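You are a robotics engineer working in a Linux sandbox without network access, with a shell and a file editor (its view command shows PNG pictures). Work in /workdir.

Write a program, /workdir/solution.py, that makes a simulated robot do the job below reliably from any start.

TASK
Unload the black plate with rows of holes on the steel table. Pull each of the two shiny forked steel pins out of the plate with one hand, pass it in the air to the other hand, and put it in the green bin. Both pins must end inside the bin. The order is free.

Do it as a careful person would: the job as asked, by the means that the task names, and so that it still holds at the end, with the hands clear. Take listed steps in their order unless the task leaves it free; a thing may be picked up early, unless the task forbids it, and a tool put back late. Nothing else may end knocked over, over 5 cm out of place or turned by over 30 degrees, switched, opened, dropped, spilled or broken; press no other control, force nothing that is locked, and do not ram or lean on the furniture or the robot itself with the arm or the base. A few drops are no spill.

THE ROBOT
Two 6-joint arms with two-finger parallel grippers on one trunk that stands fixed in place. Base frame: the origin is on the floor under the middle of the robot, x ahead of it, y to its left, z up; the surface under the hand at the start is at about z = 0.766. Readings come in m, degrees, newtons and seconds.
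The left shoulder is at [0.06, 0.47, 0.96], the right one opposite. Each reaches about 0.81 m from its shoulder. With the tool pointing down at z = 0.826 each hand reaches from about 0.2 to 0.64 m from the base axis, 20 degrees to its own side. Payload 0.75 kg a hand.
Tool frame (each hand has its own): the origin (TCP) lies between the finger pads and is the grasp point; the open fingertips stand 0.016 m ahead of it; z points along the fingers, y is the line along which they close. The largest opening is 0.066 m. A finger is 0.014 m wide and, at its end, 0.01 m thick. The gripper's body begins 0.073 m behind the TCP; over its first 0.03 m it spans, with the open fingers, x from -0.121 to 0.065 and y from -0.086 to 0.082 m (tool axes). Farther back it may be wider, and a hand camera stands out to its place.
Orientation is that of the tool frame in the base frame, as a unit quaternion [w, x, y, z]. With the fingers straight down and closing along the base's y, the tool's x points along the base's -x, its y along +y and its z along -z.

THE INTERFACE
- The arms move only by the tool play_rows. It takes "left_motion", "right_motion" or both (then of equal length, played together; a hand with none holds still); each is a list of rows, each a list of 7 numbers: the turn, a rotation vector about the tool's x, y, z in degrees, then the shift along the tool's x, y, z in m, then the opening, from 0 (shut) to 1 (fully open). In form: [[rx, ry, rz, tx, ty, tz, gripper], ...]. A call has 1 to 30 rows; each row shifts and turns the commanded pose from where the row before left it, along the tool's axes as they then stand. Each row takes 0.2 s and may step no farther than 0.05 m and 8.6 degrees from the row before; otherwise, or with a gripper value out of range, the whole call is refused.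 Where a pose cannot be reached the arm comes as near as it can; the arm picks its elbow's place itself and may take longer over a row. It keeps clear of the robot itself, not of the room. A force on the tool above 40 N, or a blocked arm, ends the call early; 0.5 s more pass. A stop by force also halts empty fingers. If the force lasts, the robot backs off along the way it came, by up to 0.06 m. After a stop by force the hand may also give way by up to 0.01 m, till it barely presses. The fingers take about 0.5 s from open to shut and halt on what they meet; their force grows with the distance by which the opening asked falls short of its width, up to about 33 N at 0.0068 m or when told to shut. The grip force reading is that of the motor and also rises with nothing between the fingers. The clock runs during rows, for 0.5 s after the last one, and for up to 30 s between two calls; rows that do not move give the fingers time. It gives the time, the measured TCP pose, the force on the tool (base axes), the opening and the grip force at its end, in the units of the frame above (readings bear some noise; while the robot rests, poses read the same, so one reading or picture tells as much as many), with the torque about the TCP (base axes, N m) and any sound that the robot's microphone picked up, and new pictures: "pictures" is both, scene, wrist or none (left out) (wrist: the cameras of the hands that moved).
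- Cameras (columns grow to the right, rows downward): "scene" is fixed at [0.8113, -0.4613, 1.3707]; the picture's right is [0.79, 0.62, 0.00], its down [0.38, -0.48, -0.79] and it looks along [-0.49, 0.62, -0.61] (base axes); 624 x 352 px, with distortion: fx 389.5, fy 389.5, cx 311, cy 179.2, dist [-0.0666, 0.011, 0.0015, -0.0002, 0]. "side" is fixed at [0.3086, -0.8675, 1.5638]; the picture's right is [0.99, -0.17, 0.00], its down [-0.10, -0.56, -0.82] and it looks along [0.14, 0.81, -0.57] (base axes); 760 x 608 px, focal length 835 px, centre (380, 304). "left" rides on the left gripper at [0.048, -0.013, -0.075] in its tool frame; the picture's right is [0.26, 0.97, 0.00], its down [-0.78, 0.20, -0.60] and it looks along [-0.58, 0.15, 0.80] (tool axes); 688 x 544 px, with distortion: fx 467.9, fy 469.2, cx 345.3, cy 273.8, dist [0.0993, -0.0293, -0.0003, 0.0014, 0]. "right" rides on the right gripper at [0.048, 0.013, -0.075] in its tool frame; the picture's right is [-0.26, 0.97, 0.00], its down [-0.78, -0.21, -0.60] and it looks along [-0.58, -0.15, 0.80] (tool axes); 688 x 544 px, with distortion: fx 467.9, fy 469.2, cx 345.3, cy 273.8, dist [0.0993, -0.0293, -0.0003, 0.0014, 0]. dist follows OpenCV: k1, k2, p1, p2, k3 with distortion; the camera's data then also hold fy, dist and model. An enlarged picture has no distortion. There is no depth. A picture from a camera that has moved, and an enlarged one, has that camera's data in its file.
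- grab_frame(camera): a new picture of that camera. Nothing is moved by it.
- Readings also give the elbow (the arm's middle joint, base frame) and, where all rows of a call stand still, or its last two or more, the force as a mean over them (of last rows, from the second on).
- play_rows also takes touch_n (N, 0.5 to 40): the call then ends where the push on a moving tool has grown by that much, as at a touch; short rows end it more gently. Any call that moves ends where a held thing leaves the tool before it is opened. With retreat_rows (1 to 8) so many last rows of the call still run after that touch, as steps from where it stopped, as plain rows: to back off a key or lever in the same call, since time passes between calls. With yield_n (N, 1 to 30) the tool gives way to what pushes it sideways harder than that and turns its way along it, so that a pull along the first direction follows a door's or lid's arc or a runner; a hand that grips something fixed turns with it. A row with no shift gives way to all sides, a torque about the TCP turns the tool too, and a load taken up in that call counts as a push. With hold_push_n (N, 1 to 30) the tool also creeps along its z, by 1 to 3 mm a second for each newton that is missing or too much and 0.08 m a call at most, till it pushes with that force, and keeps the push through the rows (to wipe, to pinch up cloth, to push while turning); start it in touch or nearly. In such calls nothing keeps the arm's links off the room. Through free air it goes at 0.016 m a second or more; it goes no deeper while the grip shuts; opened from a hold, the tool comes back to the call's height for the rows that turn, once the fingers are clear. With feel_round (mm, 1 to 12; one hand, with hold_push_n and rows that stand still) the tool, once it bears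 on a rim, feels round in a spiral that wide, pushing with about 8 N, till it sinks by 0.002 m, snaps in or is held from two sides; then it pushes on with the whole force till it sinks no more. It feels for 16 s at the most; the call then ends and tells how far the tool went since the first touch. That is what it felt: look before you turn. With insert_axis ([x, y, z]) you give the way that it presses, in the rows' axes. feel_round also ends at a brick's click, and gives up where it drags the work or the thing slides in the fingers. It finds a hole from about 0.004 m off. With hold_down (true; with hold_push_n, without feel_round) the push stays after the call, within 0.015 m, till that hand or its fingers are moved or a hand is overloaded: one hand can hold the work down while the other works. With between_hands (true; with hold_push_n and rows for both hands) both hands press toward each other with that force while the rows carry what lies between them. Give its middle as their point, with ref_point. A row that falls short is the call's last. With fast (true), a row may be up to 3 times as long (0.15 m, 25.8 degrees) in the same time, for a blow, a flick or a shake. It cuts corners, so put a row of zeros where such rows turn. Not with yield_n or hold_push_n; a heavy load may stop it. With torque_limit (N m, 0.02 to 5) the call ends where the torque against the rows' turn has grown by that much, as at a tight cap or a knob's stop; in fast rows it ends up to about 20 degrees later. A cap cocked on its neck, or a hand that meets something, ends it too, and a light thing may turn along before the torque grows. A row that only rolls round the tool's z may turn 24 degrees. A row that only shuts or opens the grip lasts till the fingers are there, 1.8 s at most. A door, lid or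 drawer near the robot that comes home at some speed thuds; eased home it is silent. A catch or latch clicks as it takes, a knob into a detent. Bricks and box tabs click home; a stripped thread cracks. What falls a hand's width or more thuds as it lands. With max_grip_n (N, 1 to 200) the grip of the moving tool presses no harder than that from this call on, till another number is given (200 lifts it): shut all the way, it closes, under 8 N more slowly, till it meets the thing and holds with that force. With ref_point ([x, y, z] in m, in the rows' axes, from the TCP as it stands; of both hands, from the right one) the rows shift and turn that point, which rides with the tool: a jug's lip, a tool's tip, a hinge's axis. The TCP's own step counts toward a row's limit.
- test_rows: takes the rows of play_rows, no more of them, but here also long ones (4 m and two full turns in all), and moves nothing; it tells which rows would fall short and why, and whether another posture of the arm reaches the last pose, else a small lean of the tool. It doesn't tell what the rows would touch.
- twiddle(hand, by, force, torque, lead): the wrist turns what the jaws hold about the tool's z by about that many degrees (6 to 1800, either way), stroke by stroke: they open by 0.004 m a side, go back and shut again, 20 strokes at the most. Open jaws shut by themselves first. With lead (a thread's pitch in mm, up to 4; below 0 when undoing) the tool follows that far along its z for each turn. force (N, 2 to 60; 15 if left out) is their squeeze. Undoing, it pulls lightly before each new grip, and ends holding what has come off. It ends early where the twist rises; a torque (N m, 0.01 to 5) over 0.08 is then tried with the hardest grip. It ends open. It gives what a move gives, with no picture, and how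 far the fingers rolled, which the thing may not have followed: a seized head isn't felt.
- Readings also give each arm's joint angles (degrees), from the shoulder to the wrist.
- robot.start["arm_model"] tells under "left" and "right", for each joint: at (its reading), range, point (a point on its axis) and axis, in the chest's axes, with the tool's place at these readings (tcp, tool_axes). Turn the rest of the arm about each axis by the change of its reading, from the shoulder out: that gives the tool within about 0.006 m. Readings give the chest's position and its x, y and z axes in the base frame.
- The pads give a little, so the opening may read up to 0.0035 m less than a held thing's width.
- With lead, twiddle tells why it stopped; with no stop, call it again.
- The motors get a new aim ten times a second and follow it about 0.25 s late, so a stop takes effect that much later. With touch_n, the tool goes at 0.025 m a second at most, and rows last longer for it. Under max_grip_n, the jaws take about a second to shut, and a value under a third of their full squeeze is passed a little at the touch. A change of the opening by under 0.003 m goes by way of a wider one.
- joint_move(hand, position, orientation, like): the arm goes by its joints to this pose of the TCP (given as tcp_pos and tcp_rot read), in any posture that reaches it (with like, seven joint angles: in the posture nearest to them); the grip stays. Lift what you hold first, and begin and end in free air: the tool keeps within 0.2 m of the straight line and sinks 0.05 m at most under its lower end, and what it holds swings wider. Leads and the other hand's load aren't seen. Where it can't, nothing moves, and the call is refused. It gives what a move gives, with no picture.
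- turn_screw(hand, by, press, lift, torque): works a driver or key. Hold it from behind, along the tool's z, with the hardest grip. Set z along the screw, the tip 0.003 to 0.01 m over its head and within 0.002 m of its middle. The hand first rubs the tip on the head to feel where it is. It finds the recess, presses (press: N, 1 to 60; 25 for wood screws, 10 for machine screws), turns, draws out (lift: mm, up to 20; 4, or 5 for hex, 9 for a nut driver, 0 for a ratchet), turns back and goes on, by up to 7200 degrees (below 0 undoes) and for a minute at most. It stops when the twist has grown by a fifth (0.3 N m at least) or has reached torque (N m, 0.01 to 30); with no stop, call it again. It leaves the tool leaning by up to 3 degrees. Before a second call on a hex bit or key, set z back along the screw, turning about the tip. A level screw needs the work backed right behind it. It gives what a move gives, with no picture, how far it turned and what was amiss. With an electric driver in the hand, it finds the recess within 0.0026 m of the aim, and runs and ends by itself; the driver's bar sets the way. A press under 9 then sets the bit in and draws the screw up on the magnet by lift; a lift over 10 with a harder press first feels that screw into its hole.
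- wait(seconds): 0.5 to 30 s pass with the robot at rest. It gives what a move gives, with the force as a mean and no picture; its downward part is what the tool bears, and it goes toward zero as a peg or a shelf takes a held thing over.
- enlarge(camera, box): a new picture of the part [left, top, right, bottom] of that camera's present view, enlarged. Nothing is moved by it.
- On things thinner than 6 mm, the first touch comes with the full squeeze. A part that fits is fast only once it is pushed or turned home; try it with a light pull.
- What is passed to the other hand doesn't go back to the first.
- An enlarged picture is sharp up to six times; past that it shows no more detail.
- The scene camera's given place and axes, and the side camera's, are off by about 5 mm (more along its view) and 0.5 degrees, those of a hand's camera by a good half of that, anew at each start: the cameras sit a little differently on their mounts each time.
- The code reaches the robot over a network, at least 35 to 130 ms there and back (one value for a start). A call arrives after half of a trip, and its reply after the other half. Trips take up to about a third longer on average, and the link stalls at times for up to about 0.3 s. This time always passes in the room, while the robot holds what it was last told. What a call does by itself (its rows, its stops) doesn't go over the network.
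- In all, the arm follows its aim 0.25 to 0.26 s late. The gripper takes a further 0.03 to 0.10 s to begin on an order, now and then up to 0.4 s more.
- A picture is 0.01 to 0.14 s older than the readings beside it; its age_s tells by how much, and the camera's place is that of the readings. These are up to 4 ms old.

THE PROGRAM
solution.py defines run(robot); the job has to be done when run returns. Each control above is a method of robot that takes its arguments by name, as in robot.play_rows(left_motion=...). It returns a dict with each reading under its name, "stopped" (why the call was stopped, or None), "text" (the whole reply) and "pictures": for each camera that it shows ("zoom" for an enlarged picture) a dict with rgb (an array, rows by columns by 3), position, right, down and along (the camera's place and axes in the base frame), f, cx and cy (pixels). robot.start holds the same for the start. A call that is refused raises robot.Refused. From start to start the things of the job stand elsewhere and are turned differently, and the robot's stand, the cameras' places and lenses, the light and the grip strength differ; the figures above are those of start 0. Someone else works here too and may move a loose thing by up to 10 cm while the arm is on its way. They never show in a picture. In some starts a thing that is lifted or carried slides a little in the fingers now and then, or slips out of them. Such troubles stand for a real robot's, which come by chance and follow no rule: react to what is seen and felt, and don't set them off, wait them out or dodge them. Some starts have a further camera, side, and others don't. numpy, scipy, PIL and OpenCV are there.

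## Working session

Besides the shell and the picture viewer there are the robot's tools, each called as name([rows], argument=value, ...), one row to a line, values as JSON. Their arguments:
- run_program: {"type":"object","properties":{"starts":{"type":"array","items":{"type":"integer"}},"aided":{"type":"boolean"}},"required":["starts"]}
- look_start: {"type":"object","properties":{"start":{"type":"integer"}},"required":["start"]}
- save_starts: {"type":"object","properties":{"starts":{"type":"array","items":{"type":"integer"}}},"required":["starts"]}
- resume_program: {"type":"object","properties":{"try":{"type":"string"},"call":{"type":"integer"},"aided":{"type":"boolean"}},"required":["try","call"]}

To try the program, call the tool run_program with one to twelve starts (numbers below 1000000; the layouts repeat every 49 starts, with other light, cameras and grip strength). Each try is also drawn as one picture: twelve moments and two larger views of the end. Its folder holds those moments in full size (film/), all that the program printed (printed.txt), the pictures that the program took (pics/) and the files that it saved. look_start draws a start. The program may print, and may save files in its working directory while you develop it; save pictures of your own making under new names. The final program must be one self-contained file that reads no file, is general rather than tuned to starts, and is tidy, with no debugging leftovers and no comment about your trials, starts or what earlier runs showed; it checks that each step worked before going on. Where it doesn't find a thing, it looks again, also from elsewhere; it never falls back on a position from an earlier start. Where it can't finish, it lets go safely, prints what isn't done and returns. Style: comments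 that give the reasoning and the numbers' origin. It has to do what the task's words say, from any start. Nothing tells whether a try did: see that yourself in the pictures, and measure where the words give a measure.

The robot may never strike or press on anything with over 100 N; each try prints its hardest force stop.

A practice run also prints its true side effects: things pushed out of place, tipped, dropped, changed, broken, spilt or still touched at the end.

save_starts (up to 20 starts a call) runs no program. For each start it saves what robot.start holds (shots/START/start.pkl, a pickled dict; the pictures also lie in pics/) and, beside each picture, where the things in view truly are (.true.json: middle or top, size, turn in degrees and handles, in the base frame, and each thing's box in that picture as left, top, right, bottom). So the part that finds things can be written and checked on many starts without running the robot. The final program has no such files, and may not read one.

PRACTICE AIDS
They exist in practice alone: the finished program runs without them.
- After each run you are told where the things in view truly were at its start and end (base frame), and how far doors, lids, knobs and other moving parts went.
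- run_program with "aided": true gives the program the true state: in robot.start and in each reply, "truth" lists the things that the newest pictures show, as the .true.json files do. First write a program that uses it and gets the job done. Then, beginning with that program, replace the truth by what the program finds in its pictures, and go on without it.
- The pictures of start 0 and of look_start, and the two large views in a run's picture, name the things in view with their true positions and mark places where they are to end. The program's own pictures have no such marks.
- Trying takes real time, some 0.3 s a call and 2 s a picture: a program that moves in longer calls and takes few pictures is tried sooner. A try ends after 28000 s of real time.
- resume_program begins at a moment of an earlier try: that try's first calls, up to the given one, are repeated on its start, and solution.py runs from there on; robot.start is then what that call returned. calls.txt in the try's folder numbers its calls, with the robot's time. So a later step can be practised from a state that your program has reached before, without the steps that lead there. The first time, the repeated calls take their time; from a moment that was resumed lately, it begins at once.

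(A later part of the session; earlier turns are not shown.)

```bash
cd /workdir && cat src/e_job.py src/z_debug.py; cat ev.sh log.sh
```

```text
# ---------------------------------------------------------------- the job

# The hands meet where both reach with ease, high enough for a level hand to clear the bin.
MEETING = np.array([0.39, -0.03, 0.915])
LAY_SPOT = np.array([0.39, -0.07, PLATE_Z + PIN_RADIUS])  # on the plate, in reach of both
PARK = {"left": np.r_[0.24, 0.22, 1, 0, 0, 0], "right": np.r_[0.24, -0.24, 1, 0, 0, 0]}
LEAST_WORTH = 0.05  # of a grip that is still tried: the fingers just clear the bin


class Lost(Failed):
    """The pin is nowhere to be seen."""


class Job:
    def __init__(self, robot):
        self.robot, self.room, readings = robot, Room(), dict(robot.start)
        self.left, self.right = Arm(robot, "left", readings), Arm(robot, "right", readings)
        self.arms = (self.left, self.right)
        self.binned = 0
        # Of the pin in work: where it was last, and whether the left hand has taken it over.
        self.last_seen, self.passed = None, False

    # ---- getting about

    def back_out(self):
        """Bring both hands out of any tight spot by the way that they came."""
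        for arm in self.arms:
            if arm.pin is None and arm.opening == 0:
                arm.set_gap(LYING_GAP)
            if arm.exit is not None:
                arm.move(arm.exit, speed=0.06)
                arm.exit = None

    def park(self, arm):
        if not np.allclose(arm.aim, PARK[arm.side]):
            arm.move(*self.room.route(arm, PARK[arm.side]))

    def go(self, arm, goal):
        """Go to a pose in free air, after the other hand has made way if it is empty."""
        other = self.left if arm is self.right else self.right
        if other.pin is not None:
            arm.move(goal)
        else:
            self.park(other)
            arm.move(*self.room.route(arm, goal), speed=0.15 if arm.pin is None else 0.1)

    # ---- finding

    def look_at(self, arm, spot, roll=0):
        """This hand's picture of the spot, or None if it has no safe view of it."""
        pose = self.room.view_pose(arm, spot, roll)
        if pose is None:
            return None
        with suppress(Blocked):  # a stretched arm's friction can stop it; it sees much the same
            self.go(arm, pose)
        if arm.opening < FULL_GAP:
            arm.set_gap(FULL_GAP)
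        return arm.look()

    def fixed_pictures(self):
        names = [name for name in ("scene", "side") if name in self.robot.start["pictures"]]
        return [self.robot.grab_frame(camera=name)["pictures"][name] for name in names]

    def locate_bin(self, hand_picture=None):
        """Renew the bin's place, as the left hand must aim for it; tell how far that moved it."""
        # The hand may truly be 2 cm from where the fixed cameras would put it. Its own camera
        # is off only by its 4 degrees over the distance.
        sightings = [(picture, 0.02) for picture in self.fixed_pictures()]
        if hand_picture is not None:
            sightings.append((hand_picture, 0.003 + 0.05 * (hand_picture["position"][2] - RIM_Z)))
        before = self.room.bin
        self.room.bin = find_bin(sightings, before) or before
        return np.inf if before is None else np.linalg.norm(self.room.bin.xy - before.xy)

    def survey(self):
        """Find the plate, the bin and the two pins, with the arms out of the cameras' way."""
        room = self.room
        for arm in self.arms:
            arm.move(shifted(arm.aim, -0.06 * AHEAD), PARK[arm.side])  # first away from the buffer
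        room.plate = (find_plate(self.fixed_pictures())
                      or find_plate([*self.fixed_pictures(), self.left.look(), self.right.look()]))
        if room.plate is None:
            raise Failed("the plate was not found")

        self.locate_bin()
        for spot in grid((0.4, 0.55), (0.15, 0, 0.3), [PLATE_Z]):
            if room.bin is None:
                self.locate_bin(self.look_at(self.left, spot))
        if room.bin is None:
            raise Failed("the bin was not found")
        self.locate_bin(self.look_at(self.left, np.r_[room.bin.xy, PLATE_Z]))

        for pin in self.scan_plate():
            if pin.standing and room.is_free(pin):
                room.waiting.append(pin)
            if len(room.waiting) == 2:
                break
        # The nearer pin goes first, as it would stand under the hand that pulls the other.
        room.waiting.sort(key=lambda pin: np.linalg.norm(pin.mid - self.right.shoulder))

    def scan_plate(self):
        """Each look takes in about a third of the plate; the rolls show what the fingers hid."""
        for roll, x, y in grid((0, 60), (0.06, -0.08), (0, 0.14, -0.14)):
            spot = self.room.plate.to_base((x, y), SEATED_Z)
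            picture = self.look_at(self.right, spot, roll)
            if picture is not None:
                yield from scan_for_pins(picture, spot, 0.2)

    def search(self):
        """Look where the pin was last, from three sides, and then farther and farther around.

        Yields the hand that looked, the spot and the picture. Once the pin is passed on, the
        right hand keeps out of it.
        """
        centre = np.r_[self.last_seen[:2], PLATE_Z]
        around = centre + sorted(grid(*[np.arange(-2, 3) * 0.12] * 2, [0]), key=np.linalg.norm)[1:]
        looks = [(centre, roll) for roll in (0, 120, -120)]
        looks += [(spot, 0) for spot in around if self.room.on_table(spot)]
        for spot, roll in looks:
            for arm in [self.left] if self.passed else [self.right, self.left]:
                picture = self.look_at(arm, spot, roll)
                if picture is not None:
                    yield arm, spot, picture
                    break

    # ---- handling

    def grip(self, arm, pin, plan, stretch, reach, slope=25):
        """Close in on a pin, looking after each leg, and shut the fingers on it.

        Friction holds the arm back by up to 2 cm, but by the same on legs that go the same way.
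        So each leg aims beyond its goal by the last one's lag, and a miss is mended by backing
        off and coming in again.
        """
        goal, lag, last, lying = plan(pin), np.zeros(3), np.inf, stretch == WHOLE
        for distance in (0.1, 0.03, 0, 0.03, 0, 0.03, 0):
            way = way_in(arm.axes(goal), slope)
            target = shifted(goal, lag - distance * way)
            if last == np.inf:
                self.go(arm, shifted(target, 0.03 * (UP - way)))
                arm.exit = target
            with suppress(Blocked):  # the picture tells whether it has come far enough
                arm.move(target, speed=0.07)
            pin = fit_pin(arm.look(), pin.mid, cone(pin.axis, 10), stretch, reach)
            if pin.score < FOLLOWED:
                raise Failed(f"the {arm.side} hand lost sight of the pin")
            goal, reached = plan(pin), arm.pose
            if distance == 0 and lying:  # the ground or the plate's edge holds the hand up
                reached[2] -= np.clip(reached[2] - goal[2], 0, 0.02)
            if distance < last:
                lag = (arm.aim - reached)[:3]
            miss, last, reach = np.linalg.norm((goal - reached)[:3]), distance, 0.016
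            if miss < 0.006:
                break
        if miss > 0.01:
            raise Failed(f"the {arm.side} hand did not get round the pin")
        if lying:  # with the fingers just clear of the pin, the hand sinks the rest of the way
            arm.set_gap(2 * PIN_RADIUS + 0.008)
        arm.set_gap(0)
        if not arm.holds():
            raise Failed(f"the {arm.side} hand shut beside the pin")
        arm.note_held(pin)

    def choose_grip(self, pin):
        """The hand that is to pick this pin up, and the height on the pin where it grips."""
        if pin.standing:
            return self.left if self.passed else self.right, FORK_GRIP
        # At the end of the reach, or beside the bin, only one end of the pin may be within grasp.
        heights = MIDDLE_GRIP + np.array([0, 0.014, -0.014])
        grips = list(product([self.left], heights))
        if not self.passed:
            grips = [(self.right, FORK_GRIP), *product([self.right], heights), *grips]
        # Of grips that are good enough, the first one saves laying the pin down once more.
        worths = [min(self.room.top_grip(*grip, pin).worth, 0.6) for grip in grips]
        return grips[np.argmax(worths)] if max(worths) > LEAST_WORTH else (None, None)

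    def track_down(self):
        """Find the pin in work. Count it if it has arrived in the bin, else pick it up."""
        for looker, spot, picture in self.search():
            in_bin = 0
            for pin in scan_for_pins(picture, spot, 0.16):
                if lies_in_bin(picture, pin):
                    in_bin += 1
                    if self.passed and in_bin > self.binned:
                        self.binned += 1
                        return
                    continue
                arm, height = self.choose_grip(pin) if self.room.is_free(pin) else (None, None)
                if arm is None:
                    continue
                if arm is not looker or not pin.standing or apart(pin, [Pin(spot, UP)], 0.05):
                    pin = self.look_closer(arm, pin)
                if pin is not None:
                    return self.pick_up(arm, height, pin)
        raise Lost("the pin was seen neither in the bin nor within reach")

    def look_closer(self, arm, pin):
        """The pin as this hand sees it from near, which is within 2 cm; None if it does not."""
        picture = self.look_at(arm, pin.mid)
        if picture is None:
            return None
        stretch = ABOVE_PLATE if pin.standing else WHOLE
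        seen = fit_pin(picture, pin.mid, cone(pin.axis, 15), stretch, 0.055)
        self.locate_bin(picture)  # from one picture, the gap between the two is right
        return seen if seen.score > FOLLOWED and seen.at_rest else None

    def pick_up(self, arm, height, pin):
        self.last_seen = pin.mid
        if pin.standing:
            arm.set_gap(STANDING_GAP)
            plan = partial(self.room.side_grip, arm, height, range(45, 67, 3))
            self.grip(arm, pin, plan, ABOVE_PLATE, 0.035)
        else:
            pose, gap, worth = self.room.top_grip(arm, height, pin)
            self.room.tried.append(pose)
            if worth < LEAST_WORTH:
                raise Failed(f"the {arm.side} hand has no room beside the pin")
            arm.set_gap(gap)
            pose = shifted(pose, -pin.point(height))
            self.grip(arm, pin, lambda seen: shifted(pose, seen.point(height)), WHOLE, 0.03)
        # Straight up, which draws a seated pin 16 mm out of its hole though the arm lags by 35 mm.
        arm.exit = shifted(arm.aim, max(0.08, HOVER_Z - arm.aim[2]) * UP)

    def lay_down(self, arm):
        """Lay the held pin on the plate, where the right hand can take it whichever way."""
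        def misfit(axes):
            return 2 * np.degrees(np.arcsin(np.abs(axes[:, 2] @ arm.pin.axis)))

        pose = self.room.ground_pose(arm, LAY_SPOT, misfit).pose
        self.go(arm, hovering(pose))
        arm.exit = arm.aim
        with suppress(Blocked):  # a stop here means that it has met the plate
            arm.move(pose, speed=0.04)
        arm.set_gap(LYING_GAP)
        self.last_seen = LAY_SPOT

    def can_pass(self):
        """Whether the right hand holds the pin so that the flange can hang free below it."""
        pin = self.right.pin
        return pin is not None and can_hang(pin.axis) and pin.point(FORK_GRIP - 0.011)[0] > 0

    def pass_over(self):
        giver, taker = self.right, self.left
        pose = np.r_[MEETING, hanging_tilt(giver.pin.axis), 0, 0]
        self.go(giver, shifted(pose, -giver.axes(pose) @ giver.pin.point(FLANGE_GRIP)))
        held = giver.held_pin()
        seen = fit_pin(giver.look(), held.mid, cone(held.axis, 20), WHOLE, 0.022)  # it may have slid
        if seen.score > FOLLOWED:
            giver.note_held(seen)
        if not self.can_pass():
            return
        if taker.opening < FULL_GAP:
            taker.set_gap(FULL_GAP)
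        plan = partial(self.room.side_grip, taker, FLANGE_GRIP, [80])
        self.grip(taker, giver.held_pin(), plan, BELOW_FORK, 0.055, slope=0)
        self.passed, taker.exit = True, None
        giver.exit = shifted(giver.aim, -0.08 * giver.axes(giver.aim)[:, 2])
        giver.set_gap(STANDING_GAP)

    def put_in_bin(self):
        arm = self.left
        # Between level and downward the wrist passes through straight, where it cannot lean.
        # So the hand turns down first, and leans only on the way on to the bin.
        self.go(arm, np.r_[OPEN_SPACE, 10, 0, 0])
        self.locate_bin()
        for _ in range(5):  # someone may move the bin meanwhile
            drop, planned = self.room.drop_pose(arm), self.room.bin
            arm.move(hovering(drop), speed=0.1)
            picture = arm.look()
            # The shut fingers and the pin fill the picture's lower half.
            if self.locate_bin({**picture, "rgb": picture["rgb"][:250]}) < 0.025:
                break
        else:
            raise Failed("the bin's place did not settle")
        drop[:2] += self.room.bin.xy - planned.xy
        arm.exit = hovering(drop)
        arm.move(arm.exit, drop, speed=0.07)
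        arm.set_gap(RELEASE_GAP)
        self.last_seen = self.room.bin.xy

    def step(self):
        """Do whatever comes next, going by which hand holds the pin, if any."""
        for arm in self.arms:
            arm.check_hold()
        self.back_out()
        if self.passed and self.left.pin is not None:
            self.put_in_bin()
        elif self.can_pass():
            self.pass_over()
        elif not self.let_go():
            self.track_down()

    def let_go(self):
        """Lay down the pin if a hand holds it, and tell whether one did."""
        holders = [arm for arm in self.arms if arm.pin is not None]
        for arm in holders:
            self.lay_down(arm)
        return bool(holders)

    def unload(self, pin):
        """Get this seated pin into the bin, and pick it up again wherever it falls."""
        self.last_seen, self.passed = pin.mid, False
        before, setbacks = self.binned, 0
        for _ in range(30):  # it takes four steps, and up to five more after each slip
            try:
                self.step()
            except Failed as failure:
                print(f"Setback: {failure}.")
                setbacks += 1
                if isinstance(failure, Dropped):
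                    self.last_seen = failure.where
                if isinstance(failure, Lost) or setbacks > 8:
                    break
            if self.binned > before:
                return
        self.back_out()
        self.let_go()


def run(robot):
    job = Job(robot)
    try:
        job.survey()
        while job.room.waiting and job.binned < 2:
            job.unload(job.room.waiting.pop(0))
        job.back_out()
        for arm in job.arms:
            job.park(arm)
    except (Failed, robot.Refused) as failure:
        print(f"Stopped: {failure}.")
    if job.binned < 2:
        print(f"Not done: {2 - job.binned} of the two pins did not arrive in the bin.")
    else:
        print("Both pins lie in the bin.")


# ================================================================ DEBUG (development only)
import time as _time, pickle as _pickle
np.set_printoptions(precision=3, suppress=True, linewidth=220)
_LOG = []; _STATE = {"n": 0, "truth": []}
def _p(*a):
    _LOG.append(" ".join(str(x) for x in a))
class _Spy:
    def __init__(s, robot): s._r = robot; s.start = robot.start; s.Refused = robot.Refused
    def __getattr__(s, name):
        f = getattr(s._r, name)
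        def call(**k):
            r = f(**k); _STATE["n"] += 1
            if r.get("truth"): _STATE["truth"] = r["truth"]
            if "clock" in r:
                h = k.get("hand") or ("left" if "left_motion" in k else "right")
                _STATE["t"] = r["clock"]
                _p(f"#{_STATE['n']} {name} {h[0]} t{r['clock']} {np.array(r[h+'_tcp_pos'])} gap {r[h+'_finger_gap']} F {np.round(r[h+'_wrist_force']).astype(int)} q {np.round(r[h+'_joint angles']).astype(int)[[0,1,3,4,5,6]]}", r["stopped"] or "")
                if r["stopped"] or "out of reach" in r["text"] or "sound" in r["text"] or "hear" in r["text"]: _p("   TEXT", [l for l in r["text"].split("\n") if not l.startswith(("left", "right", "chest", "clock"))])
            else:
                tr = [(t["name"][:3], t["centre"], t.get("yaw"), t.get("tilt")) for t in r.get("truth") or [] if t["name"].endswith((" pin", " bin"))]
                _p(f"#{_STATE['n']} {name} {k['camera']}", tr if k['camera'] in ('left', 'right') else '')
            return r
        return call
def _wrap(owner, name, show):
    f = owner[name] if isinstance(owner, dict) else getattr(owner, name)
    def g(*a, **k):
        depth = _STATE.get("depth", 0); _STATE["depth"] = depth + (name == "scan_for_pins"); t = _time.time()
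        try: r = f(*a, **k)
        finally: _STATE["depth"] = depth
        if not depth:
            text = show(r, *a)
            if text: _p(f"   {name} {text} [{_time.time()-t:.0f}s]")
        return r
    owner.__setitem__(name, g) if isinstance(owner, dict) else setattr(owner, name, g)
def _announce(name):
    f = getattr(Job, name)
    def g(self, *a):
        _p("STEP", name, *[getattr(x, "side", "") for x in a]); _STATE.setdefault("steps", []).append(name[:4] + (a[0].side[0].upper() if a else ""))
        return f(self, *a)
    setattr(Job, name, g)
for _n in ("track_down", "pick_up", "lay_down", "pass_over", "put_in_bin"): _announce(_n)
_wrap(globals(), "fit_pin", lambda r, pic, g, *a: f"{r.score:.2f} {r.mid} ax {r.axis} moved {np.round((r.mid-g)*1000).astype(int)}")
_scan = scan_for_pins
def scan_for_pins(pic, c, h):
    _p(f"   scan_for_pins at {c} [] [0s]"); it = _scan(pic, c, h)
    while True:
        _STATE["depth"] = 1; p = next(it, None); _STATE["depth"] = 0
        if p is None: return
        _p(f"     saw {p.score:.2f} {p.mid} {np.round(p.axis, 1)} {'bin' * bool(lies_in_bin(pic, p))}"); yield p
_wrap(globals(), "find_bin", lambda r, s, *a: f"{len(s)} {r and (r.xy, r.yaw)}")
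_wrap(globals(), "find_plate", lambda r, *a: str(r and (r.xy, float(r.yaw))))
_wrap(Room, "route", lambda r, room, arm, goal: f"{len(r)} to {goal}" if len(r) > 1 else "")
_wrap(Room, "drop_pose", lambda r, j, arm: f"{r} ease {j.ease(arm, r[None], 0.035)} pin z {r[2] + (arm.axes(r) @ arm.pin.mid)[2]:.3f}")
_wrap(Room, "side_grip", lambda r, j, arm, *a: "" if np.linalg.norm((r - arm.pose)[:3]) > 0.02 else f"{r} miss {np.round((r-arm.pose)[:3]*1000,1)} ease {j.ease(arm, r[None], arm.opening)}")
_wrap(Room, "ground_pose", lambda r, j, arm, *a: f"{arm.side} {r[0]} gap {r[1]:.3f} worth {r[2]:.2f} miss {np.round((r[0]-arm.pose)[:3]*1000).astype(int)}")
_wrap(Arm, "note_held", lambda r, arm, pin: f"{arm.side} {arm.pin.mid} {arm.pin.axis}")
def _init(self, *a):
    _p("!! raise", type(self).__name__, *a); _STATE.setdefault("steps", []).append("!" + type(self).__name__); Exception.__init__(self, *a)
Failed.__init__ = _init

# practice rig: let the pin go on purpose part-way through a carry, to exercise the recovery
_move = Arm.move
def _rigged(self, *poses, speed=0.15):
    rig = _STATE.get("rig")
    if rig and self.pin is not None and self.side == rig[0][0]:
        rig[0][1] -= 1
        if rig[0][1] < 0:
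            share = rig.pop(0)[2]
            _move(self, self.aim + share * (poses[0] - self.aim), speed=speed)
            held = self.pin; self.set_gap(0.03); self.set_gap(0); self.pin = held
            _p("RIG drop", self.side, self.pose); self.check_hold()
    _move(self, *poses, speed=speed)
Arm.move = _rigged
_run = run
def run(robot):
    if "noside" in _MODE: robot.start["pictures"].pop("side", None)
    if "rig" in _MODE:
        rng = np.random.default_rng(int(robot.start["pictures"]["scene"]["rgb"].sum()))
        # moves with a pin: right 0 lift, 1 carry; left 0 turn down, 1 to hover
        first = [["right", 0, 1.0], ["right", 0, 1.0], ["right", 1, rng.uniform(0.1, 1)], ["left", 0, rng.uniform(0, 0.6)]][rng.integers(4)]
        second = ["right", 0, 1.0]
        plans = [first, second]; unload = Job.unload
        def rigged_unload(self, pin):
            _STATE["rig"] = [plans.pop(0)] if plans else None
            unload(self, pin)
        Job.unload = rigged_unload
    try: _run(_Spy(robot))
    finally:
        open("debug.txt", "w").write("\n".join(_LOG) + "\n")
        print("calls", _STATE["n"], "t", _STATE.get("t"), " ".join(_STATE.get("steps", [])))
#!/bin/bash
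# ev.sh RUN: events with call numbers
awk '/^#/{n=$1} /^STEP|^!!|^RIG|TEXT/{print n, $0}' runs/$1/debug.txt | sed -E "s/'stops so far[^']*', //; s/\"[a-z]* joints allow[^\"]*\",? ?//; s/the force on the tool passed.*/force/; s/ hand out of reach, approached as far as the arm can//; s/ +/ /g" | cut -c1-150 | tr '\n' ';' | sed 's/STEP //g; s/!! raise //g'; echo
#!/bin/bash
# log.sh RUN FROMCALL TOCALL
awk -v a=$2 -v b=$3 '/^#/{n=substr($1,2)+0} n>=a&&n<=b' runs/$1/debug.txt | grep -v "grab_frame s\|TEXT \['stops\|find_bin" | sed -E "s/play_rows //; s/grab_frame //; s/ \[[0-9]+s\]//; s/ +/ /g; s/\[ /[/g; s/\('gre'[^)]*\),? ?//; s/'bur', //g; s/([^0-9])0\./\1./g; s/ t[0-9.]+//; s/the force on the tool passed.*//; s/ground_pose/gp/; s/scan_for_pins/scan/" | cut -c1-${4:-170}
```

```bash
cd /workdir && ls runs | tail -12; for s in runs/014*; do echo $s; done; ./ev.sh $(ls runs | grep 014 | sed -n 2p)
```

```text
012_start1
012_start2
012_start4
012_start5
012_start7
012_start8
013_start0
014_start1
014_start12
014_start4
014_start7
015_start1
runs/014_start1
runs/014_start12
runs/014_start4
runs/014_start7
#15 track_down;#17 pick_up right ;#27 pass_over;#29 lay_down right;#33 track_down;#40 pick_up right ;#47 TEXT ['stopped in row 5 (right hand): force;#47 Blocked the right arm was stopped;#55 pass_over;#67 put_in_bin;#70 TEXT ['heard: thud', 'stops so far: 1, the hardest at 40 N'];#71 RIG drop left [ 0.379 -0.004 0.894 45.802 -0.248 -0.914];#71 Dropped the pin slipped out of the left hand;#72 track_down;#79 pick_up left ;#83 Failed the left hand lost sight of the pin;#84 track_down;#91 pick_up left ;#95 Failed the left hand lost sight of the pin;#96 track_down;#103 pick_up left ;#110 TEXT ['stopped in row 5 (left hand): force;#110 Blocked the left arm was stopped;#113 Failed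 the left hand shut beside the pin;#115 track_down;#146 TEXT ['stopped in row 11 (left hand): force;#146 Blocked the left arm was stopped;#157 Lost the pin was seen neither in the bin nor within reach;#157 track_down;#161 pick_up right ;#173 RIG drop right [ 0.567 -0.002 0.847 42.253 -0.648 2.333];#173 Dropped the pin slipped out of the right hand;#175 track_down;#178 pick_up right ;#188 pass_over;#200 put_in_bin;#211 track_down;
```

```bash
cd /workdir && ./log.sh 014_start12 17 113 200
```

```text
#17 right [([.555, .005, .784], -80.0, 0), ([.555, -.18, .784], -65.0, 0)]
 scan at [.548 -.191 .766] []
 saw .69 [.551 -.19 .782] [. -. 1.] 
STEP pick_up right 
#18 r [.487 -.224 .925] gap .0501 F [18 9 0] q [30 31 71 0 80 0] 
#19 r [.448 -.245 .878] gap .0501 F [12 7 -5] q [30 10 128 1 -2 0] 
#20 r [.47 -.235 .844] gap .0501 F [-10 -8 6] q [30 18 125 -1 -8 3] 
#21 right [([.555, .005, .784], -80.0, 0), ([.555, -.18, .784], -65.0, 0)]
 fit_pin .68 [.567 -.186 .771] ax [.033 -.004 .999] moved [17 3 -11]
#22 r [.544 -.196 .802] gap .0501 F [-13 -9 4] q [30 35 105 -3 -5 4] 
#23 right [([.555, .005, .784], -80.0, 0), ([.555, -.18, .784], -65.0, 0)]
 fit_pin .62 [.568 -.184 .776] ax [.041 -.005 .999] moved [1 2 5]
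#24 r [.569 -.184 .793] gap .0501 F [-13 -10 6] q [29 40 97 -7 -2 9] 
#25 right [([.555, .005, .784], -80.0, 0), ([.555, -.18, .784], -65.0, 0)]
 fit_pin .58 [.567 -.182 .777] ax [.051 -.004 .999] moved [-1 2 1]
 side_grip [.568 -.183 .795 45. . 2.21 ] miss [-1.2 2. 2.3] ease [1.]
#26 r [.569 -.182 .793] gap .0162 F [-13 -8 5] q [30 40 97 -5 -2 7] 
 note_held right [.012 . .01 ] [-.737 . -.675]
#27 r [.565 -.188 .853] gap .016 F [-2 -2 -10] q [29 32 97 2 9 0] 
STEP pass_over
#28 r [.39 -.033 .93 ] gap .016 F [0 -3 -10] q [53 18 103 -1 13 1] 
#29 right [([.555, .005, .784], -80.0, 0), ([.377, -.03, .92], -38.0, 4)]
 fit_pin .34 [.383 -.019 .917] ax [-.005 .115 .993] moved [-6 15 3]
 note_held right [.004 . .014] [-.771 . -.637]
STEP lay_down right
 gp right [.395 -.072 .779 -10. -30. 70. ] gap .048 worth .85 miss [5 -39 -150]
#30 r [.394 -.072 .877] gap .016 F [-22 -18 -2] q [40 49 53 28 93 60] 
#31 r [.397 -.069 .79 ] gap .016 F [7 4 10] q [40 57 55 28 84 55] 
#32 r [.399 -.066 .791] gap .039 F [-6 -5 8] q [40 57 55 28 83 55] 
#33 r [.394 -.073 .855] gap .0401 F [-4 -2 -8] q [40 52 52 28 93 60] 
STEP track_down
#34 r [.347 -.123 .926] gap .0401 F [13 17 0] q [50 22 85 0 74 0] 
#35 r [.347 -.123 .926] gap .0661 F [-2 -3 -2] q [50 22 85 0 74 0] 
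#36 right [([.555, .005, .784], -80.0, 0), ([.38, -.059, .775], -115.0, 91)]
 scan at [.39 -.07 .766] []
 saw .35 [.295 -.043 .789] [.2 .1 1. ] 
 saw .47 [.382 -.069 .767] [.9 -.4 -.1] 
 gp right [.398 -.077 .768 . . 75. ] gap .040 worth .97 miss [50 47 -158]
 gp right [.382 -.069 .77 . . 75. ] gap .041 worth .97 miss [34 54 -157]
 gp right [.394 -.075 .769 . . 75. ] gap .040 worth .97 miss [47 48 -158]
 gp right [.369 -.063 .771 . . 75. ] gap .041 worth .97 miss [21 60 -156]
 gp left [.379 -.068 .771 15. -10. -35. ] gap .043 worth .95 miss [139 -288 -229]
 gp left [.392 -.074 .77 15. -10. -30. ] gap .043 worth .95 miss [152 -294 -230]
 gp left [.368 -.062 .772 10. -5. -30. ] gap .042 worth .96 miss [127 -283 -228]
#37 r [.341 -.123 .927] gap .0661 F [11 13 -1] q [51 22 86 0 74 0] 
#38 right [([.555, .005, .784], -80.0, 0), ([.38, -.059, .775], -115.0, 91)]
 fit_pin .46 [.382 -.069 .767] ax [.903 -.422 -.076] moved [1 0 0]
STEP pick_up right 
 gp right [.398 -.077 .768 . . 75. ] gap .040 worth .97 miss [58 46 -158]
#41 r [.34 -.122 .928] gap .0402 F [10 13 1] q [51 21 86 0 74 0] 
#42 r [.36 -.059 .921] gap .0402 F [-12 -18 -4] q [54 33 68 0 79 75] 
#43 r [.369 -.059 .869] gap .0402 F [3 5 5] q [53 37 72 0 70 75] 
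#44 right [([.555, .005, .784], -80.0, 0), ([.38, -.059, .775], -115.0, 91)]
 fit_pin .53 [.381 -.074 .77 ] ax [.896 -.438 -.067] moved [-2 -5 3]
#45 r [.388 -.077 .799] gap .0402 F [4 6 4] q [50 42 76 0 61 75] 
#46 right [([.555, .005, .784], -80.0, 0), ([.38, -.059, .775], -115.0, 91)]
 fit_pin .44 [.384 -.072 .769] ax [.898 -.437 -.051] moved [4 2 0]
#47 r [.392 -.079 .785] gap .0454 F [4 4 2] q [50 44 76 0 60 75] stopped in row 5 (right hand): 
!! raise Blocked the right arm was stopped
#48 right [([.555, .005, .784], -80.0, 0), ([.38, -.059, .775], -115.0, 91)]
 fit_pin .45 [.385 -.072 .77 ] ax [.898 -.437 -.06 ] moved [0 1 0]
#49 r [.389 -.081 .798] gap .0403 F [-2 -4 -8] q [50 43 74 0 64 75] 
#50 right [([.555, .005, .784], -80.0, 0), ([.379, -.06, .775], -115.0, 91)]
 fit_pin .44 [.384 -.073 .769] ax [.895 -.443 -.062] moved [-1 -1 0]
#51 r [.4 -.079 .791] gap .0403 F [-7 -8 4] q [49 44 74 0 61 75] 
#52 right [([.555, .005, .784], -80.0, 0), ([.379, -.06, .775], -115.0, 91)]
 fit_pin .46 [.384 -.072 .77 ] ax [.895 -.441 -.062] moved [0 1 0]
#53 r [.4 -.079 .791] gap .0262 F [-4 -5 4] q [49 44 74 0 61 75] 
#54 r [.4 -.079 .791] gap .0159 F [-1 0 5] q [49 44 74 0 61 75] 
 note_held right [.018 . .022] [-.998 . .061]
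#55 r [.396 -.085 .858] gap .0159 F [-2 -3 -10] q [49 39 70 0 73 75] 
STEP pass_over
#56 r [.377 -.049 .956] gap .0159 F [0 -1 6] q [53 26 126 0 -65 0] 
#57 right [([.555, .005, .784], -80.0, 0), ([.373, -.033, .942], -23.0, 4)]
 fit_pin .42 [.395 -.033 .94 ] ax [-.031 -.031 .999] moved [4 -2 0]
 note_held right [.017 . .022] [-1. . .026]
#58 l [.321 .082 .955] gap .066 F [-6 8 6] q [56 10 138 0 -48 -3] 
#59 l [.337 .058 .925] gap .066 F [-6 11 8] q [56 20 132 0 -51 -2] 
#60 left [([.555, .005, .784], -80.0, 0), ([.372, -.033, .94], -23.0, 4)]
 fit_pin .62 [.4 -.01 .951] ax [-.014 .031 .999] moved [9 20 11]
#61 l [.382 .011 .935] gap .066 F [-10 12 4] q [55 25 118 0 -43 0] 
#62 left [([.555, .005, .784], -80.0, 0), ([.372, -.033, .94], -23.0, 4)]
 fit_pin .51 [.394 -.014 .95 ] ax [.015 .029 .999] moved [-7 -4 -2]
#63 l [.396 -.013 .931] gap .066 F [-9 13 4] q [55 29 111 0 -40 1] 
#64 left [([.555, .005, .784], -80.0, 0), ([.372, -.033, .94], -23.0, 4)]
 fit_pin .51 [.391 -.015 .949] ax [-.008 .034 .999] moved [-3 -1 -1]
 side_grip [.391 -.016 .931 80. . -.732] miss [-4.6 -2.3 -.9] ease [1.]
#65 l [.394 -.015 .931] gap .0168 F [-9 13 4] q [56 29 111 0 -40 1] 
 note_held left [-.017 . -.004] [-.98 . -.199]
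#66 r [.377 -.049 .954] gap .0499 F [-1 -2 0] q [53 26 126 0 -65 0] 
#67 r [.331 -.111 .94 ] gap .0499 F [8 7 -11] q [53 22 142 0 -76 0] 
STEP put_in_bin
#68 r [.238 -.243 1.001] gap .0499 F [-8 -9 -7] q [52 -12 115 0 77 0] 
#69 l [.378 -.004 .892] gap .0168 F [-3 2 -5] q [56 26 100 1 9 0] 
#70 l [.379 -.004 .893] gap .0296 F [0 1 -8] q [56 26 100 0 9 1] 
 TEXT ['heard: thud', 'stops so far: 1, the hardest at 40 N']
#71 l [.379 -.004 .894] gap .0 F [2 -2 -8] q [56 25 100 -2 9 3] 
RIG drop left [.379 -.004 .894 45.802 -.248 -.914]
!! raise Dropped the pin slipped out of the left hand
#72 l [.378 -.005 .895] gap .0402 F [4 -7 -7] q [56 25 100 0 9 1] 
STEP track_down
#73 l [.339 .056 .94 ] gap .0402 F [-13 19 -5] q [56 30 69 0 80 0] 
#74 l [.339 .055 .94 ] gap .0661 F [-9 12 -1] q [56 30 69 0 80 0] 
#75 left [([.555, .005, .784], -80.0, 0), ([.428, -.165, .775], 145.0, 91)]
 scan at [.379 -.004 .766] []
 saw .42 [.431 -.178 .789] [.4 .9 -.1] 
 gp left [.428 -.168 .794 50. 10. 20. ] gap .055 worth .10 miss [89 -223 -146]
 gp left [.435 -.156 .792 50. 15. 20. ] gap .055 worth .17 miss [96 -211 -149]
 gp left [.42 -.182 .794 55. . 5. ] gap .064 worth .03 miss [81 -237 -146]
#76 l [.371 -.067 .928] gap .0661 F [-13 27 -4] q [60 45 48 0 67 0] 
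#77 left [([.555, .005, .784], -80.0, 0), ([.428, -.165, .775], 145.0, 91)]
 fit_pin .43 [.421 -.175 .784] ax [.417 .904 -.097] moved [-10 3 -5]
STEP pick_up left 
 gp left [.425 -.154 .787 45. 10. 15. ] gap .057 worth .30 miss [54 -87 -141]
#80 l [.371 -.069 .928] gap .057 F [-9 15 -2] q [60 45 48 0 67 0] 
#81 l [.394 -.04 .854] gap .057 F [13 -17 -8] q [52 37 87 45 19 -62] 
#82 l [.403 -.064 .833] gap .057 F [-10 14 7] q [53 43 81 48 17 -65] 
#83 left [([.555, .005, .784], -80.0, 0), ([.428, -.165, .775], 145.0, 91)]
 fit_pin .16 [.448 -.165 .766] ax [.269 .961 -.069] moved [27 10 -19]
!! raise Failed the left hand lost sight of the pin
#84 l [.403 -.065 .834] gap .057 F [-8 10 6] q [53 43 81 48 17 -65] 
STEP track_down
#85 l [.362 -.065 .904] gap .057 F [-13 25 -2] q [61 43 56 0 61 0] 
#86 l [.362 -.066 .904] gap .0661 F [-14 26 -4] q [61 43 55 0 61 0] 
#87 left [([.555, .005, .784], -80.0, 0), ([.428, -.165, .775], 145.0, 91)]
 scan at [.421 -.175 .766] []
 saw .44 [.425 -.173 .783] [.4 .9 -.1] 
 gp left [.423 -.163 .786 50. 15. 20. ] gap .054 worth .05 miss [61 -98 -118]
 gp left [.428 -.152 .785 45. 10. 15. ] gap .058 worth .09 miss [66 -87 -119]
 gp left [.414 -.176 .786 60. . 5. ] gap .064 worth .01 miss [52 -111 -118]
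#88 l [.362 -.064 .913] gap .0661 F [-11 18 -7] q [61 44 53 0 64 0] 
#89 left [([.555, .005, .784], -80.0, 0), ([.428, -.165, .775], 145.0, 91)]
 fit_pin .46 [.423 -.172 .785] ax [.411 .907 -.091] moved [-2 1 2]
STEP pick_up left 
 gp left [.427 -.151 .788 45. 15. 20. ] gap .054 worth .13 miss [65 -87 -125]
#92 l [.363 -.066 .915] gap .0539 F [7 -15 4] q [61 44 53 0 64 0] 
#93 l [.409 -.034 .858] gap .0539 F [14 -14 -6] q [49 38 85 55 24 -77] 
#94 l [.416 -.058 .833] gap .0539 F [-13 15 5] q [50 44 79 58 23 -80] 
#95 left [([.555, .005, .784], -80.0, 0), ([.428, -.165, .775], 145.0, 91)]
 fit_pin .20 [.46 -.199 .755] ax [.396 .911 -.113] moved [37 -27 -30]
!! raise Failed the left hand lost sight of the pin
#96 l [.417 -.059 .834] gap .0539 F [-10 13 5] q [50 44 79 57 23 -79] 
STEP track_down
#97 l [.363 -.061 .898] gap .0539 F [-9 20 -4] q [60 43 57 0 60 0] 
#98 l [.363 -.062 .9 ] gap .0663 F [-11 22 -3] q [60 43 57 0 60 0] 
#99 left [([.555, .005, .784], -80.0, 0), ([.428, -.165, .775], 145.0, 91)]
 scan at [.423 -.172 .766] []
 saw .46 [.424 -.169 .786] [.4 .9 -.1] 
 gp left [.419 -.16 .788 60. . 5. ] gap .064 worth .01 miss [56 -98 -112]
 gp left [.426 -.149 .79 40. 5. -160. ] gap .056 worth .15 miss [64 -87 -109]
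 gp left [.413 -.173 .789 60. . 5. ] gap .063 worth .03 miss [50 -111 -111]
#100 l [.362 -.06 .91 ] gap .0663 F [-8 13 -7] q [60 43 54 0 64 0] 
#101 left [([.555, .005, .784], -80.0, 0), ([.428, -.165, .775], 145.0, 91)]
 fit_pin .46 [.423 -.172 .785] ax [.411 .907 -.093] moved [-1 -3 -1]
STEP pick_up left 
 gp left [.426 -.151 .79 40. 5. -160. ] gap .056 worth .06 miss [64 -91 -120]
#104 l [.363 -.061 .913] gap .0562 F [-2 2 -2] q [60 43 54 0 64 0] 
#105 l [.397 -.112 .943] gap .0562 F [-16 24 -1] q [58 43 55 9 42 152] 
#106 l [.404 -.121 .885] gap .0562 F [-12 20 3] q [58 49 55 10 37 150] 
#107 left [([.555, .005, .784], -80.0, 0), ([.428, -.165, .775], 145.0, 91)]
 fit_pin .53 [.431 -.172 .784] ax [.423 .896 -.138] moved [7 0 -1]
#108 l [.428 -.143 .815] gap .0562 F [-11 16 4] q [57 64 40 10 37 150] 
#109 left [([.555, .005, .784], -80.0, 0), ([.428, -.165, .775], 145.0, 91)]
 fit_pin .56 [.433 -.167 .784] ax [.425 .893 -.149] moved [3 5 0]
#110 l [.438 -.152 .808] gap .0562 F [3 -5 1] q [57 69 32 10 38 150] stopped in row 5 (left hand): 
!! raise Blocked the left arm was stopped
#111 left [([.555, .005, .784], -80.0, 0), ([.428, -.165, .775], 145.0, 91)]
 fit_pin .50 [.433 -.167 .785] ax [.415 .901 -.123] moved [-1 0 1]
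#112 l [.437 -.152 .808] gap .0263 F [11 -17 0] q [57 69 32 10 38 150] 
#113 l [.437 -.151 .808] gap .0 F [-17 25 2] q [57 68 32 10 38 150] 
!! raise Failed the left hand shut beside the pin
```

```bash
cd /workdir && ./ev.sh 014_start4; ./ev.sh 014_start7
```

```text
#15 track_down;#17 pick_up right ;#27 pass_over;#39 put_in_bin;#42 TEXT ['heard: thud, thud'];#43 RIG drop left [ 0.393 -0.021 0.87 64.026 0.166 2.984];#43 Dropped the pin slipped out of the left hand;#44 track_down;#56 pick_up left ;#63 TEXT ['stopped in row 5 (left hand): force;#63 Blocked the left arm was stopped;#67 put_in_bin;#68 TEXT ['heard: thud', 'stopped in row 7 (left hand): the held thing left the tool; the commanded pose is now the measured one'];#68 Dropped the pin slipped out of the left hand;#69 track_down;#76 pick_up left ;#83 TEXT ['stopped in row 5 (left hand): force;#83 Blocked the left arm was stopped;#87 put_in_bin;#97 track_down;#104 pick_up left ;#123 put_in_bin;#133 track_down;#136 track_down;#140 pick_up right ;#152 RIG drop right [ 0.549 0.006 0.854 42.528 -0.081 -1.062];#152 Dropped the pin slipped out of the right hand;#154 track_down;#200 Lost the pin was seen neither in the bin nor within reach;
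#15 track_down;#17 pick_up right ;#29 RIG drop right [ 0.604 -0.236 0.856 42.823 -0.181 0.582];#29 Dropped the pin slipped out of the right hand;#31 track_down;#38 pick_up right ;#49 lay_down right;#53 track_down;#60 pick_up right ;#71 pass_over;#83 put_in_bin;#94 track_down;#97 track_down;#101 pick_up right ;#113 RIG drop right [ 0.606 -0.05 0.85 42.328 -0.174 0.418];#113 Dropped the pin slipped out of the right hand;#115 track_down;#161 Lost the pin was seen neither in the bin nor within reach;
```

```bash
cd /workdir && ./log.sh 014_start4 54 133 150 | grep -v "^ gp \|route" | sed -E 's/ q \[[^]]*\]//' 
```

```text
#54 left [([.555, .005, .784], -80.0, 0), ([.412, -.065, .775], 30.0, 91)]
 fit_pin .37 [.411 -.058 .767] ax [.412 -.91 -.047] moved [-4 -2 3]
STEP pick_up left 
#57 l [.377 .003 .936] gap .0419 F [-2 2 2] 
#58 l [.373 .009 .891] gap .0419 F [14 -23 -1] 
#59 l [.381 -.003 .856] gap .0419 F [-12 18 1] 
#60 left [([.555, .005, .784], -80.0, 0), ([.412, -.065, .775], 30.0, 91)]
 fit_pin .47 [.414 -.061 .766] ax [.418 -.908 -.038] moved [3 -3 -1]
#61 l [.405 -.046 .795] gap .0419 F [-16 26 2] 
#62 left [([.555, .005, .784], -80.0, 0), ([.412, -.065, .775], 30.0, 91)]
 fit_pin .46 [.416 -.061 .768] ax [.42 -.907 -.042] moved [2 -1 2]
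#63 l [.414 -.061 .781] gap .0419 F [-6 9 -1] stopped in row 5 (left hand): 
!! raise Blocked the left arm was stopped
#64 left [([.555, .005, .784], -80.0, 0), ([.412, -.065, .775], 30.0, 91)]
 fit_pin .47 [.416 -.061 .769] ax [.424 -.904 -.06 ] moved [1 0 1]
#65 l [.414 -.061 .781] gap .0259 F [10 -16 2] 
#66 l [.414 -.06 .781] gap .0163 F [-12 16 0] 
 note_held left [.001 . .013] [-.949 . .315]
#67 l [.411 -.057 .85 ] gap .0162 F [-2 3 -9] 
STEP put_in_bin
#68 l [.362 .004 .882] gap .0 F [-5 8 -3] stopped in row 7 (left hand): the held thing left the tool; the commanded pose is now t
 TEXT ['heard: thud', 'stops so far: 1, the hardest at 40 N', 'stopped in row 7 (left hand): the held thing left the tool; the commanded pose is now t
!! raise Dropped the pin slipped out of the left hand
#69 l [.362 .004 .882] gap .0399 F [3 -3 0] 
STEP track_down
#70 l [.325 .061 .925] gap .0399 F [13 -19 -1] 
#71 l [.325 .061 .925] gap .0657 F [5 -7 3] 
#72 left [([.555, .005, .784], -80.0, 0), ([.375, -.046, .775], 36.0, 91)]
 scan at [.362 .004 .766] []
 saw .37 [.375 -.039 .765] [.6 -.8 -. ] 
#73 l [.339 .02 .94 ] gap .0657 F [-14 24 -5] 
#74 left [([.555, .005, .784], -80.0, 0), ([.375, -.046, .775], 36.0, 91)]
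 fit_pin .38 [.374 -.037 .769] ax [.566 -.823 -.036] moved [0 2 3]
STEP pick_up left 
#77 l [.339 .019 .94 ] gap .0469 F [-3 6 1] 
#78 l [.321 .051 .879] gap .0469 F [10 -16 -4] 
#79 l [.331 .032 .843] gap .0469 F [-8 12 4] 
#80 left [([.555, .005, .784], -80.0, 0), ([.375, -.046, .775], 36.0, 91)]
 fit_pin .54 [.38 -.043 .764] ax [.568 -.822 -.038] moved [6 -6 -5]
#81 l [.365 -.021 .79 ] gap .0469 F [-10 16 3] 
#82 left [([.555, .005, .784], -80.0, 0), ([.375, -.046, .775], 36.0, 91)]
 fit_pin .51 [.381 -.044 .766] ax [.571 -.82 -.042] moved [1 0 3]
#83 l [.377 -.038 .779] gap .0469 F [6 -8 0] stopped in row 5 (left hand): 
!! raise Blocked the left arm was stopped
#84 left [([.555, .005, .784], -80.0, 0), ([.375, -.046, .775], 36.0, 91)]
 fit_pin .57 [.381 -.043 .768] ax [.577 -.815 -.054] moved [0 1 1]
#85 l [.377 -.038 .779] gap .0259 F [7 -10 -1] 
#86 l [.377 -.037 .779] gap .0162 F [8 -11 0] 
 note_held left [. . .013] [-.83 . .558]
#87 l [.373 -.032 .853] gap .0161 F [-1 2 -10] 
STEP put_in_bin
#88 l [.358 .004 .895] gap .0161 F [-12 17 -4] 
 drop_pose [.327 .174 .797 25.173 1.063 -2.183] ease [1.] pin z .784
#91 l [.327 .173 .871] gap .0161 F [11 -14 -4] 
#92 left [([.555, .005, .784], -80.0, 0), ([.327, .166, .864], 45.0, 97)]
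#95 l [.329 .175 .806] gap .0162 F [2 -2 7] 
#96 l [.33 .176 .806] gap .0349 F [0 3 -2] 
#97 l [.323 .183 .869] gap .0349 F [-1 0 -10] 
STEP track_down
#98 l [.269 .254 .929] gap .0349 F [-1 -1 -10] 
#99 l [.269 .254 .929] gap .0659 F [3 -2 2] 
#100 left [([.555, .005, .784], -80.0, 0), ([.308, .192, .763], 45.0, 91)]
 scan at [.32 .2 .766] []
 saw .39 [.306 .198 .755] [.7 -.7 -.1] 
#101 l [.26 .251 .925] gap .0659 F [10 -10 -1] 
#102 left [([.555, .005, .784], -80.0, 0), ([.308, .192, .763], 45.0, 91)]
 fit_pin .38 [.307 .198 .753] ax [.692 -.72 -.049] moved [1 0 -1]
STEP pick_up left 
#105 l [.258 .251 .925] gap .0406 F [5 -7 -1] 
#106 l [.282 .234 .912] gap .0406 F [-5 4 2] 
#107 l [.293 .222 .856] gap .0406 F [3 -2 7] 
#108 left [([.555, .005, .784], -80.0, 0), ([.308, .192, .763], 45.0, 91)]
 fit_pin .49 [.308 .196 .756] ax [.694 -.718 -.057] moved [2 -1 3]
#109 l [.308 .202 .786] gap .0406 F [-8 10 5] 
#110 left [([.555, .005, .784], -80.0, 0), ([.308, .192, .763], 45.0, 91)]
 fit_pin .47 [.31 .195 .758] ax [.697 -.715 -.061] moved [2 -1 2]
#111 l [.324 .183 .772] gap .0413 F [-12 16 25] 
#112 left [([.555, .005, .784], -80.0, 0), ([.317, .181, .763], 45.0, 91)]
 fit_pin .51 [.32 .185 .758] ax [.699 -.713 -.058] moved [10 -10 0]
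#113 l [.317 .188 .776] gap .0409 F [5 -5 -10] 
#114 left [([.555, .005, .784], -80.0, 0), ([.313, .185, .763], 45.0, 91)]
 fit_pin .52 [.316 .189 .758] ax [.698 -.713 -.061] moved [-4 4 0]
#115 l [.327 .179 .772] gap .0409 F [-10 13 23] 
#116 left [([.555, .005, .784], -80.0, 0), ([.32, .178, .763], 46.0, 91)]
 fit_pin .51 [.323 .182 .758] ax [.709 -.703 -.058] moved [7 -7 0]
#117 l [.321 .185 .776] gap .0409 F [10 -10 -10] 
#118 left [([.555, .005, .784], -80.0, 0), ([.316, .182, .763], 45.0, 91)]
 fit_pin .50 [.318 .186 .758] ax [.692 -.719 -.061] moved [-5 4 0]
#119 l [.327 .177 .772] gap .0407 F [-13 14 25] 
#120 left [([.555, .005, .784], -80.0, 0), ([.32, .177, .763], 45.0, 91)]
 fit_pin .51 [.323 .181 .758] ax [.688 -.723 -.057] moved [5 -6 0]
#121 l [.328 .176 .771] gap .0262 F [-10 11 20] 
#122 l [.328 .176 .771] gap .0161 F [-7 11 22] 
 note_held left [.009 . .012] [-.984 . .177]
#123 l [.318 .183 .866] gap .0161 F [-1 2 -12] 
STEP put_in_bin
#124 l [.359 .004 .899] gap .0161 F [-14 21 -3] 
 drop_pose [.32 .157 .793 10.22 -.009 .145] ease [1.] pin z .779
#127 l [.318 .155 .867] gap .0161 F [10 -14 -5] 
#128 left [([.555, .005, .784], -80.0, 0), ([.311, .155, .859], 40.0, 88)]
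#131 l [.325 .149 .8 ] gap .0161 F [3 -2 5] 
#132 l [.324 .15 .8 ] gap .0353 F [-2 3 -1] 
#133 l [.319 .158 .866] gap .0353 F [1 1 -10] 
STEP track_down
```

```bash
cd /workdir && ls runs/014_start4/pics | head -80 | tr '\n' ' '; cat t18.py; cat looks.py
```

```text
000_left.json 000_left.png 000_right.json 000_right.png 000_scene.json 000_scene.png 000_side.json 000_side.png 004_scene.json 004_scene.png 005_side.json 005_side.png 006_scene.json 006_scene.png 007_side.json 007_side.png 010_left.json 010_left.png 011_scene.json 011_scene.png 012_side.json 012_side.png 016_right.json 016_right.png 019_right.json 019_right.png 022_right.json 022_right.png 027_right.json 027_right.png 030_right.json 030_right.png 032_right.json 032_right.png 038_right.json 038_right.png 042_left.json 042_left.png 045_left.json 045_left.png 047_left.json 047_left.png 061_left.json 061_left.png 064_left.json 064_left.png 068_left.json 068_left.png 071_left.json 071_left.png 072_scene.json 072_scene.png 073_side.json 073_side.png 078_left.json 078_left.png 080_left.json 080_left.png 083_left.json 083_left.png 092_left.json 092_left.png 095_left.json 095_left.png 096_scene.json 096_scene.png 097_side.json 097_side.png 102_left.json 102_left.png 104_left.json 104_left.png 106_left.json 106_left.png 112_scene.json 112_scene.png 113_side.json 113_side.png 115_left.json 115_left.png # t18.py RUN:call ...: overlays of the best lying fit near the truth
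import sys, numpy as np, cv2
from see import *; from looks import scans; from dev import loadpic, sheet; from dbg import drawpin
ims=[];lab=[]
for a in sys.argv[1:]:
    r,cs=a.split(':'); S={x[1]:x for x in scans(r)}
    for c in cs.split(','):
        k,c,f,tr,nxt=S[int(c)]; p=loadpic(f)
        t=min([t for t in tr if t[0]=='bur' and t[3]>20],key=lambda t:np.linalg.norm(project(p,np.array(t[1]))[0]-[344,272]))
        ax=turn(UP,grid(range(0,360,5)))@AHEAD; q=fit_pin(p,np.array(t[1]),ax,WHOLE,0.03)
        ims.append(cv2.resize(p['rgb'],None,fx=.45,fy=.45,interpolation=cv2.INTER_AREA)); d=drawpin(p,q,half=0.048); ims.append(cv2.resize(d,(245,245))); lab+=[c,f'{q.score:.2f}']
sheet(ims,4,labels=lab)
# looks.py RUN STEPINDEX [n]: the pictures scanned in the k-th track_down
import sys, glob, re
from dev import loadpic, sheet
def scans(r):
    T=open(f'runs/{r}/debug.txt').read().split('\n'); it={c:iter(sorted(glob.glob(f'runs/{r}/pics/*_{c}.png'))[1:]) for c in ('left','right')}
    k=-1; out=[]
    for i,l in enumerate(T):
        if l.startswith('STEP track'): k+=1
        m=re.match(r'#(\d+) grab_frame (left|right) ?(.*)',l)
        if m:
            f=next(it[m[2]],None)
            if f: out.append((k,int(m[1]),f,eval(m[3] or '[]'),T[i+1].strip()))
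    return out
if __name__=='__main__':
    ims=[];lab=[]
    for a in sys.argv[1:]:
        r,k,n=a.split(':')
        for kk,c,f,tr,nxt in [x for x in scans(r) if x[0]==int(k) and x[4].startswith('scan')][:int(n)]:
            ims.append(loadpic(f)['rgb']); lab.append(f'{r[-2:]}#{c}'); print(r[-2:],c,nxt[14:200])
    sheet(ims,3,sc=0.55,labels=lab)
```

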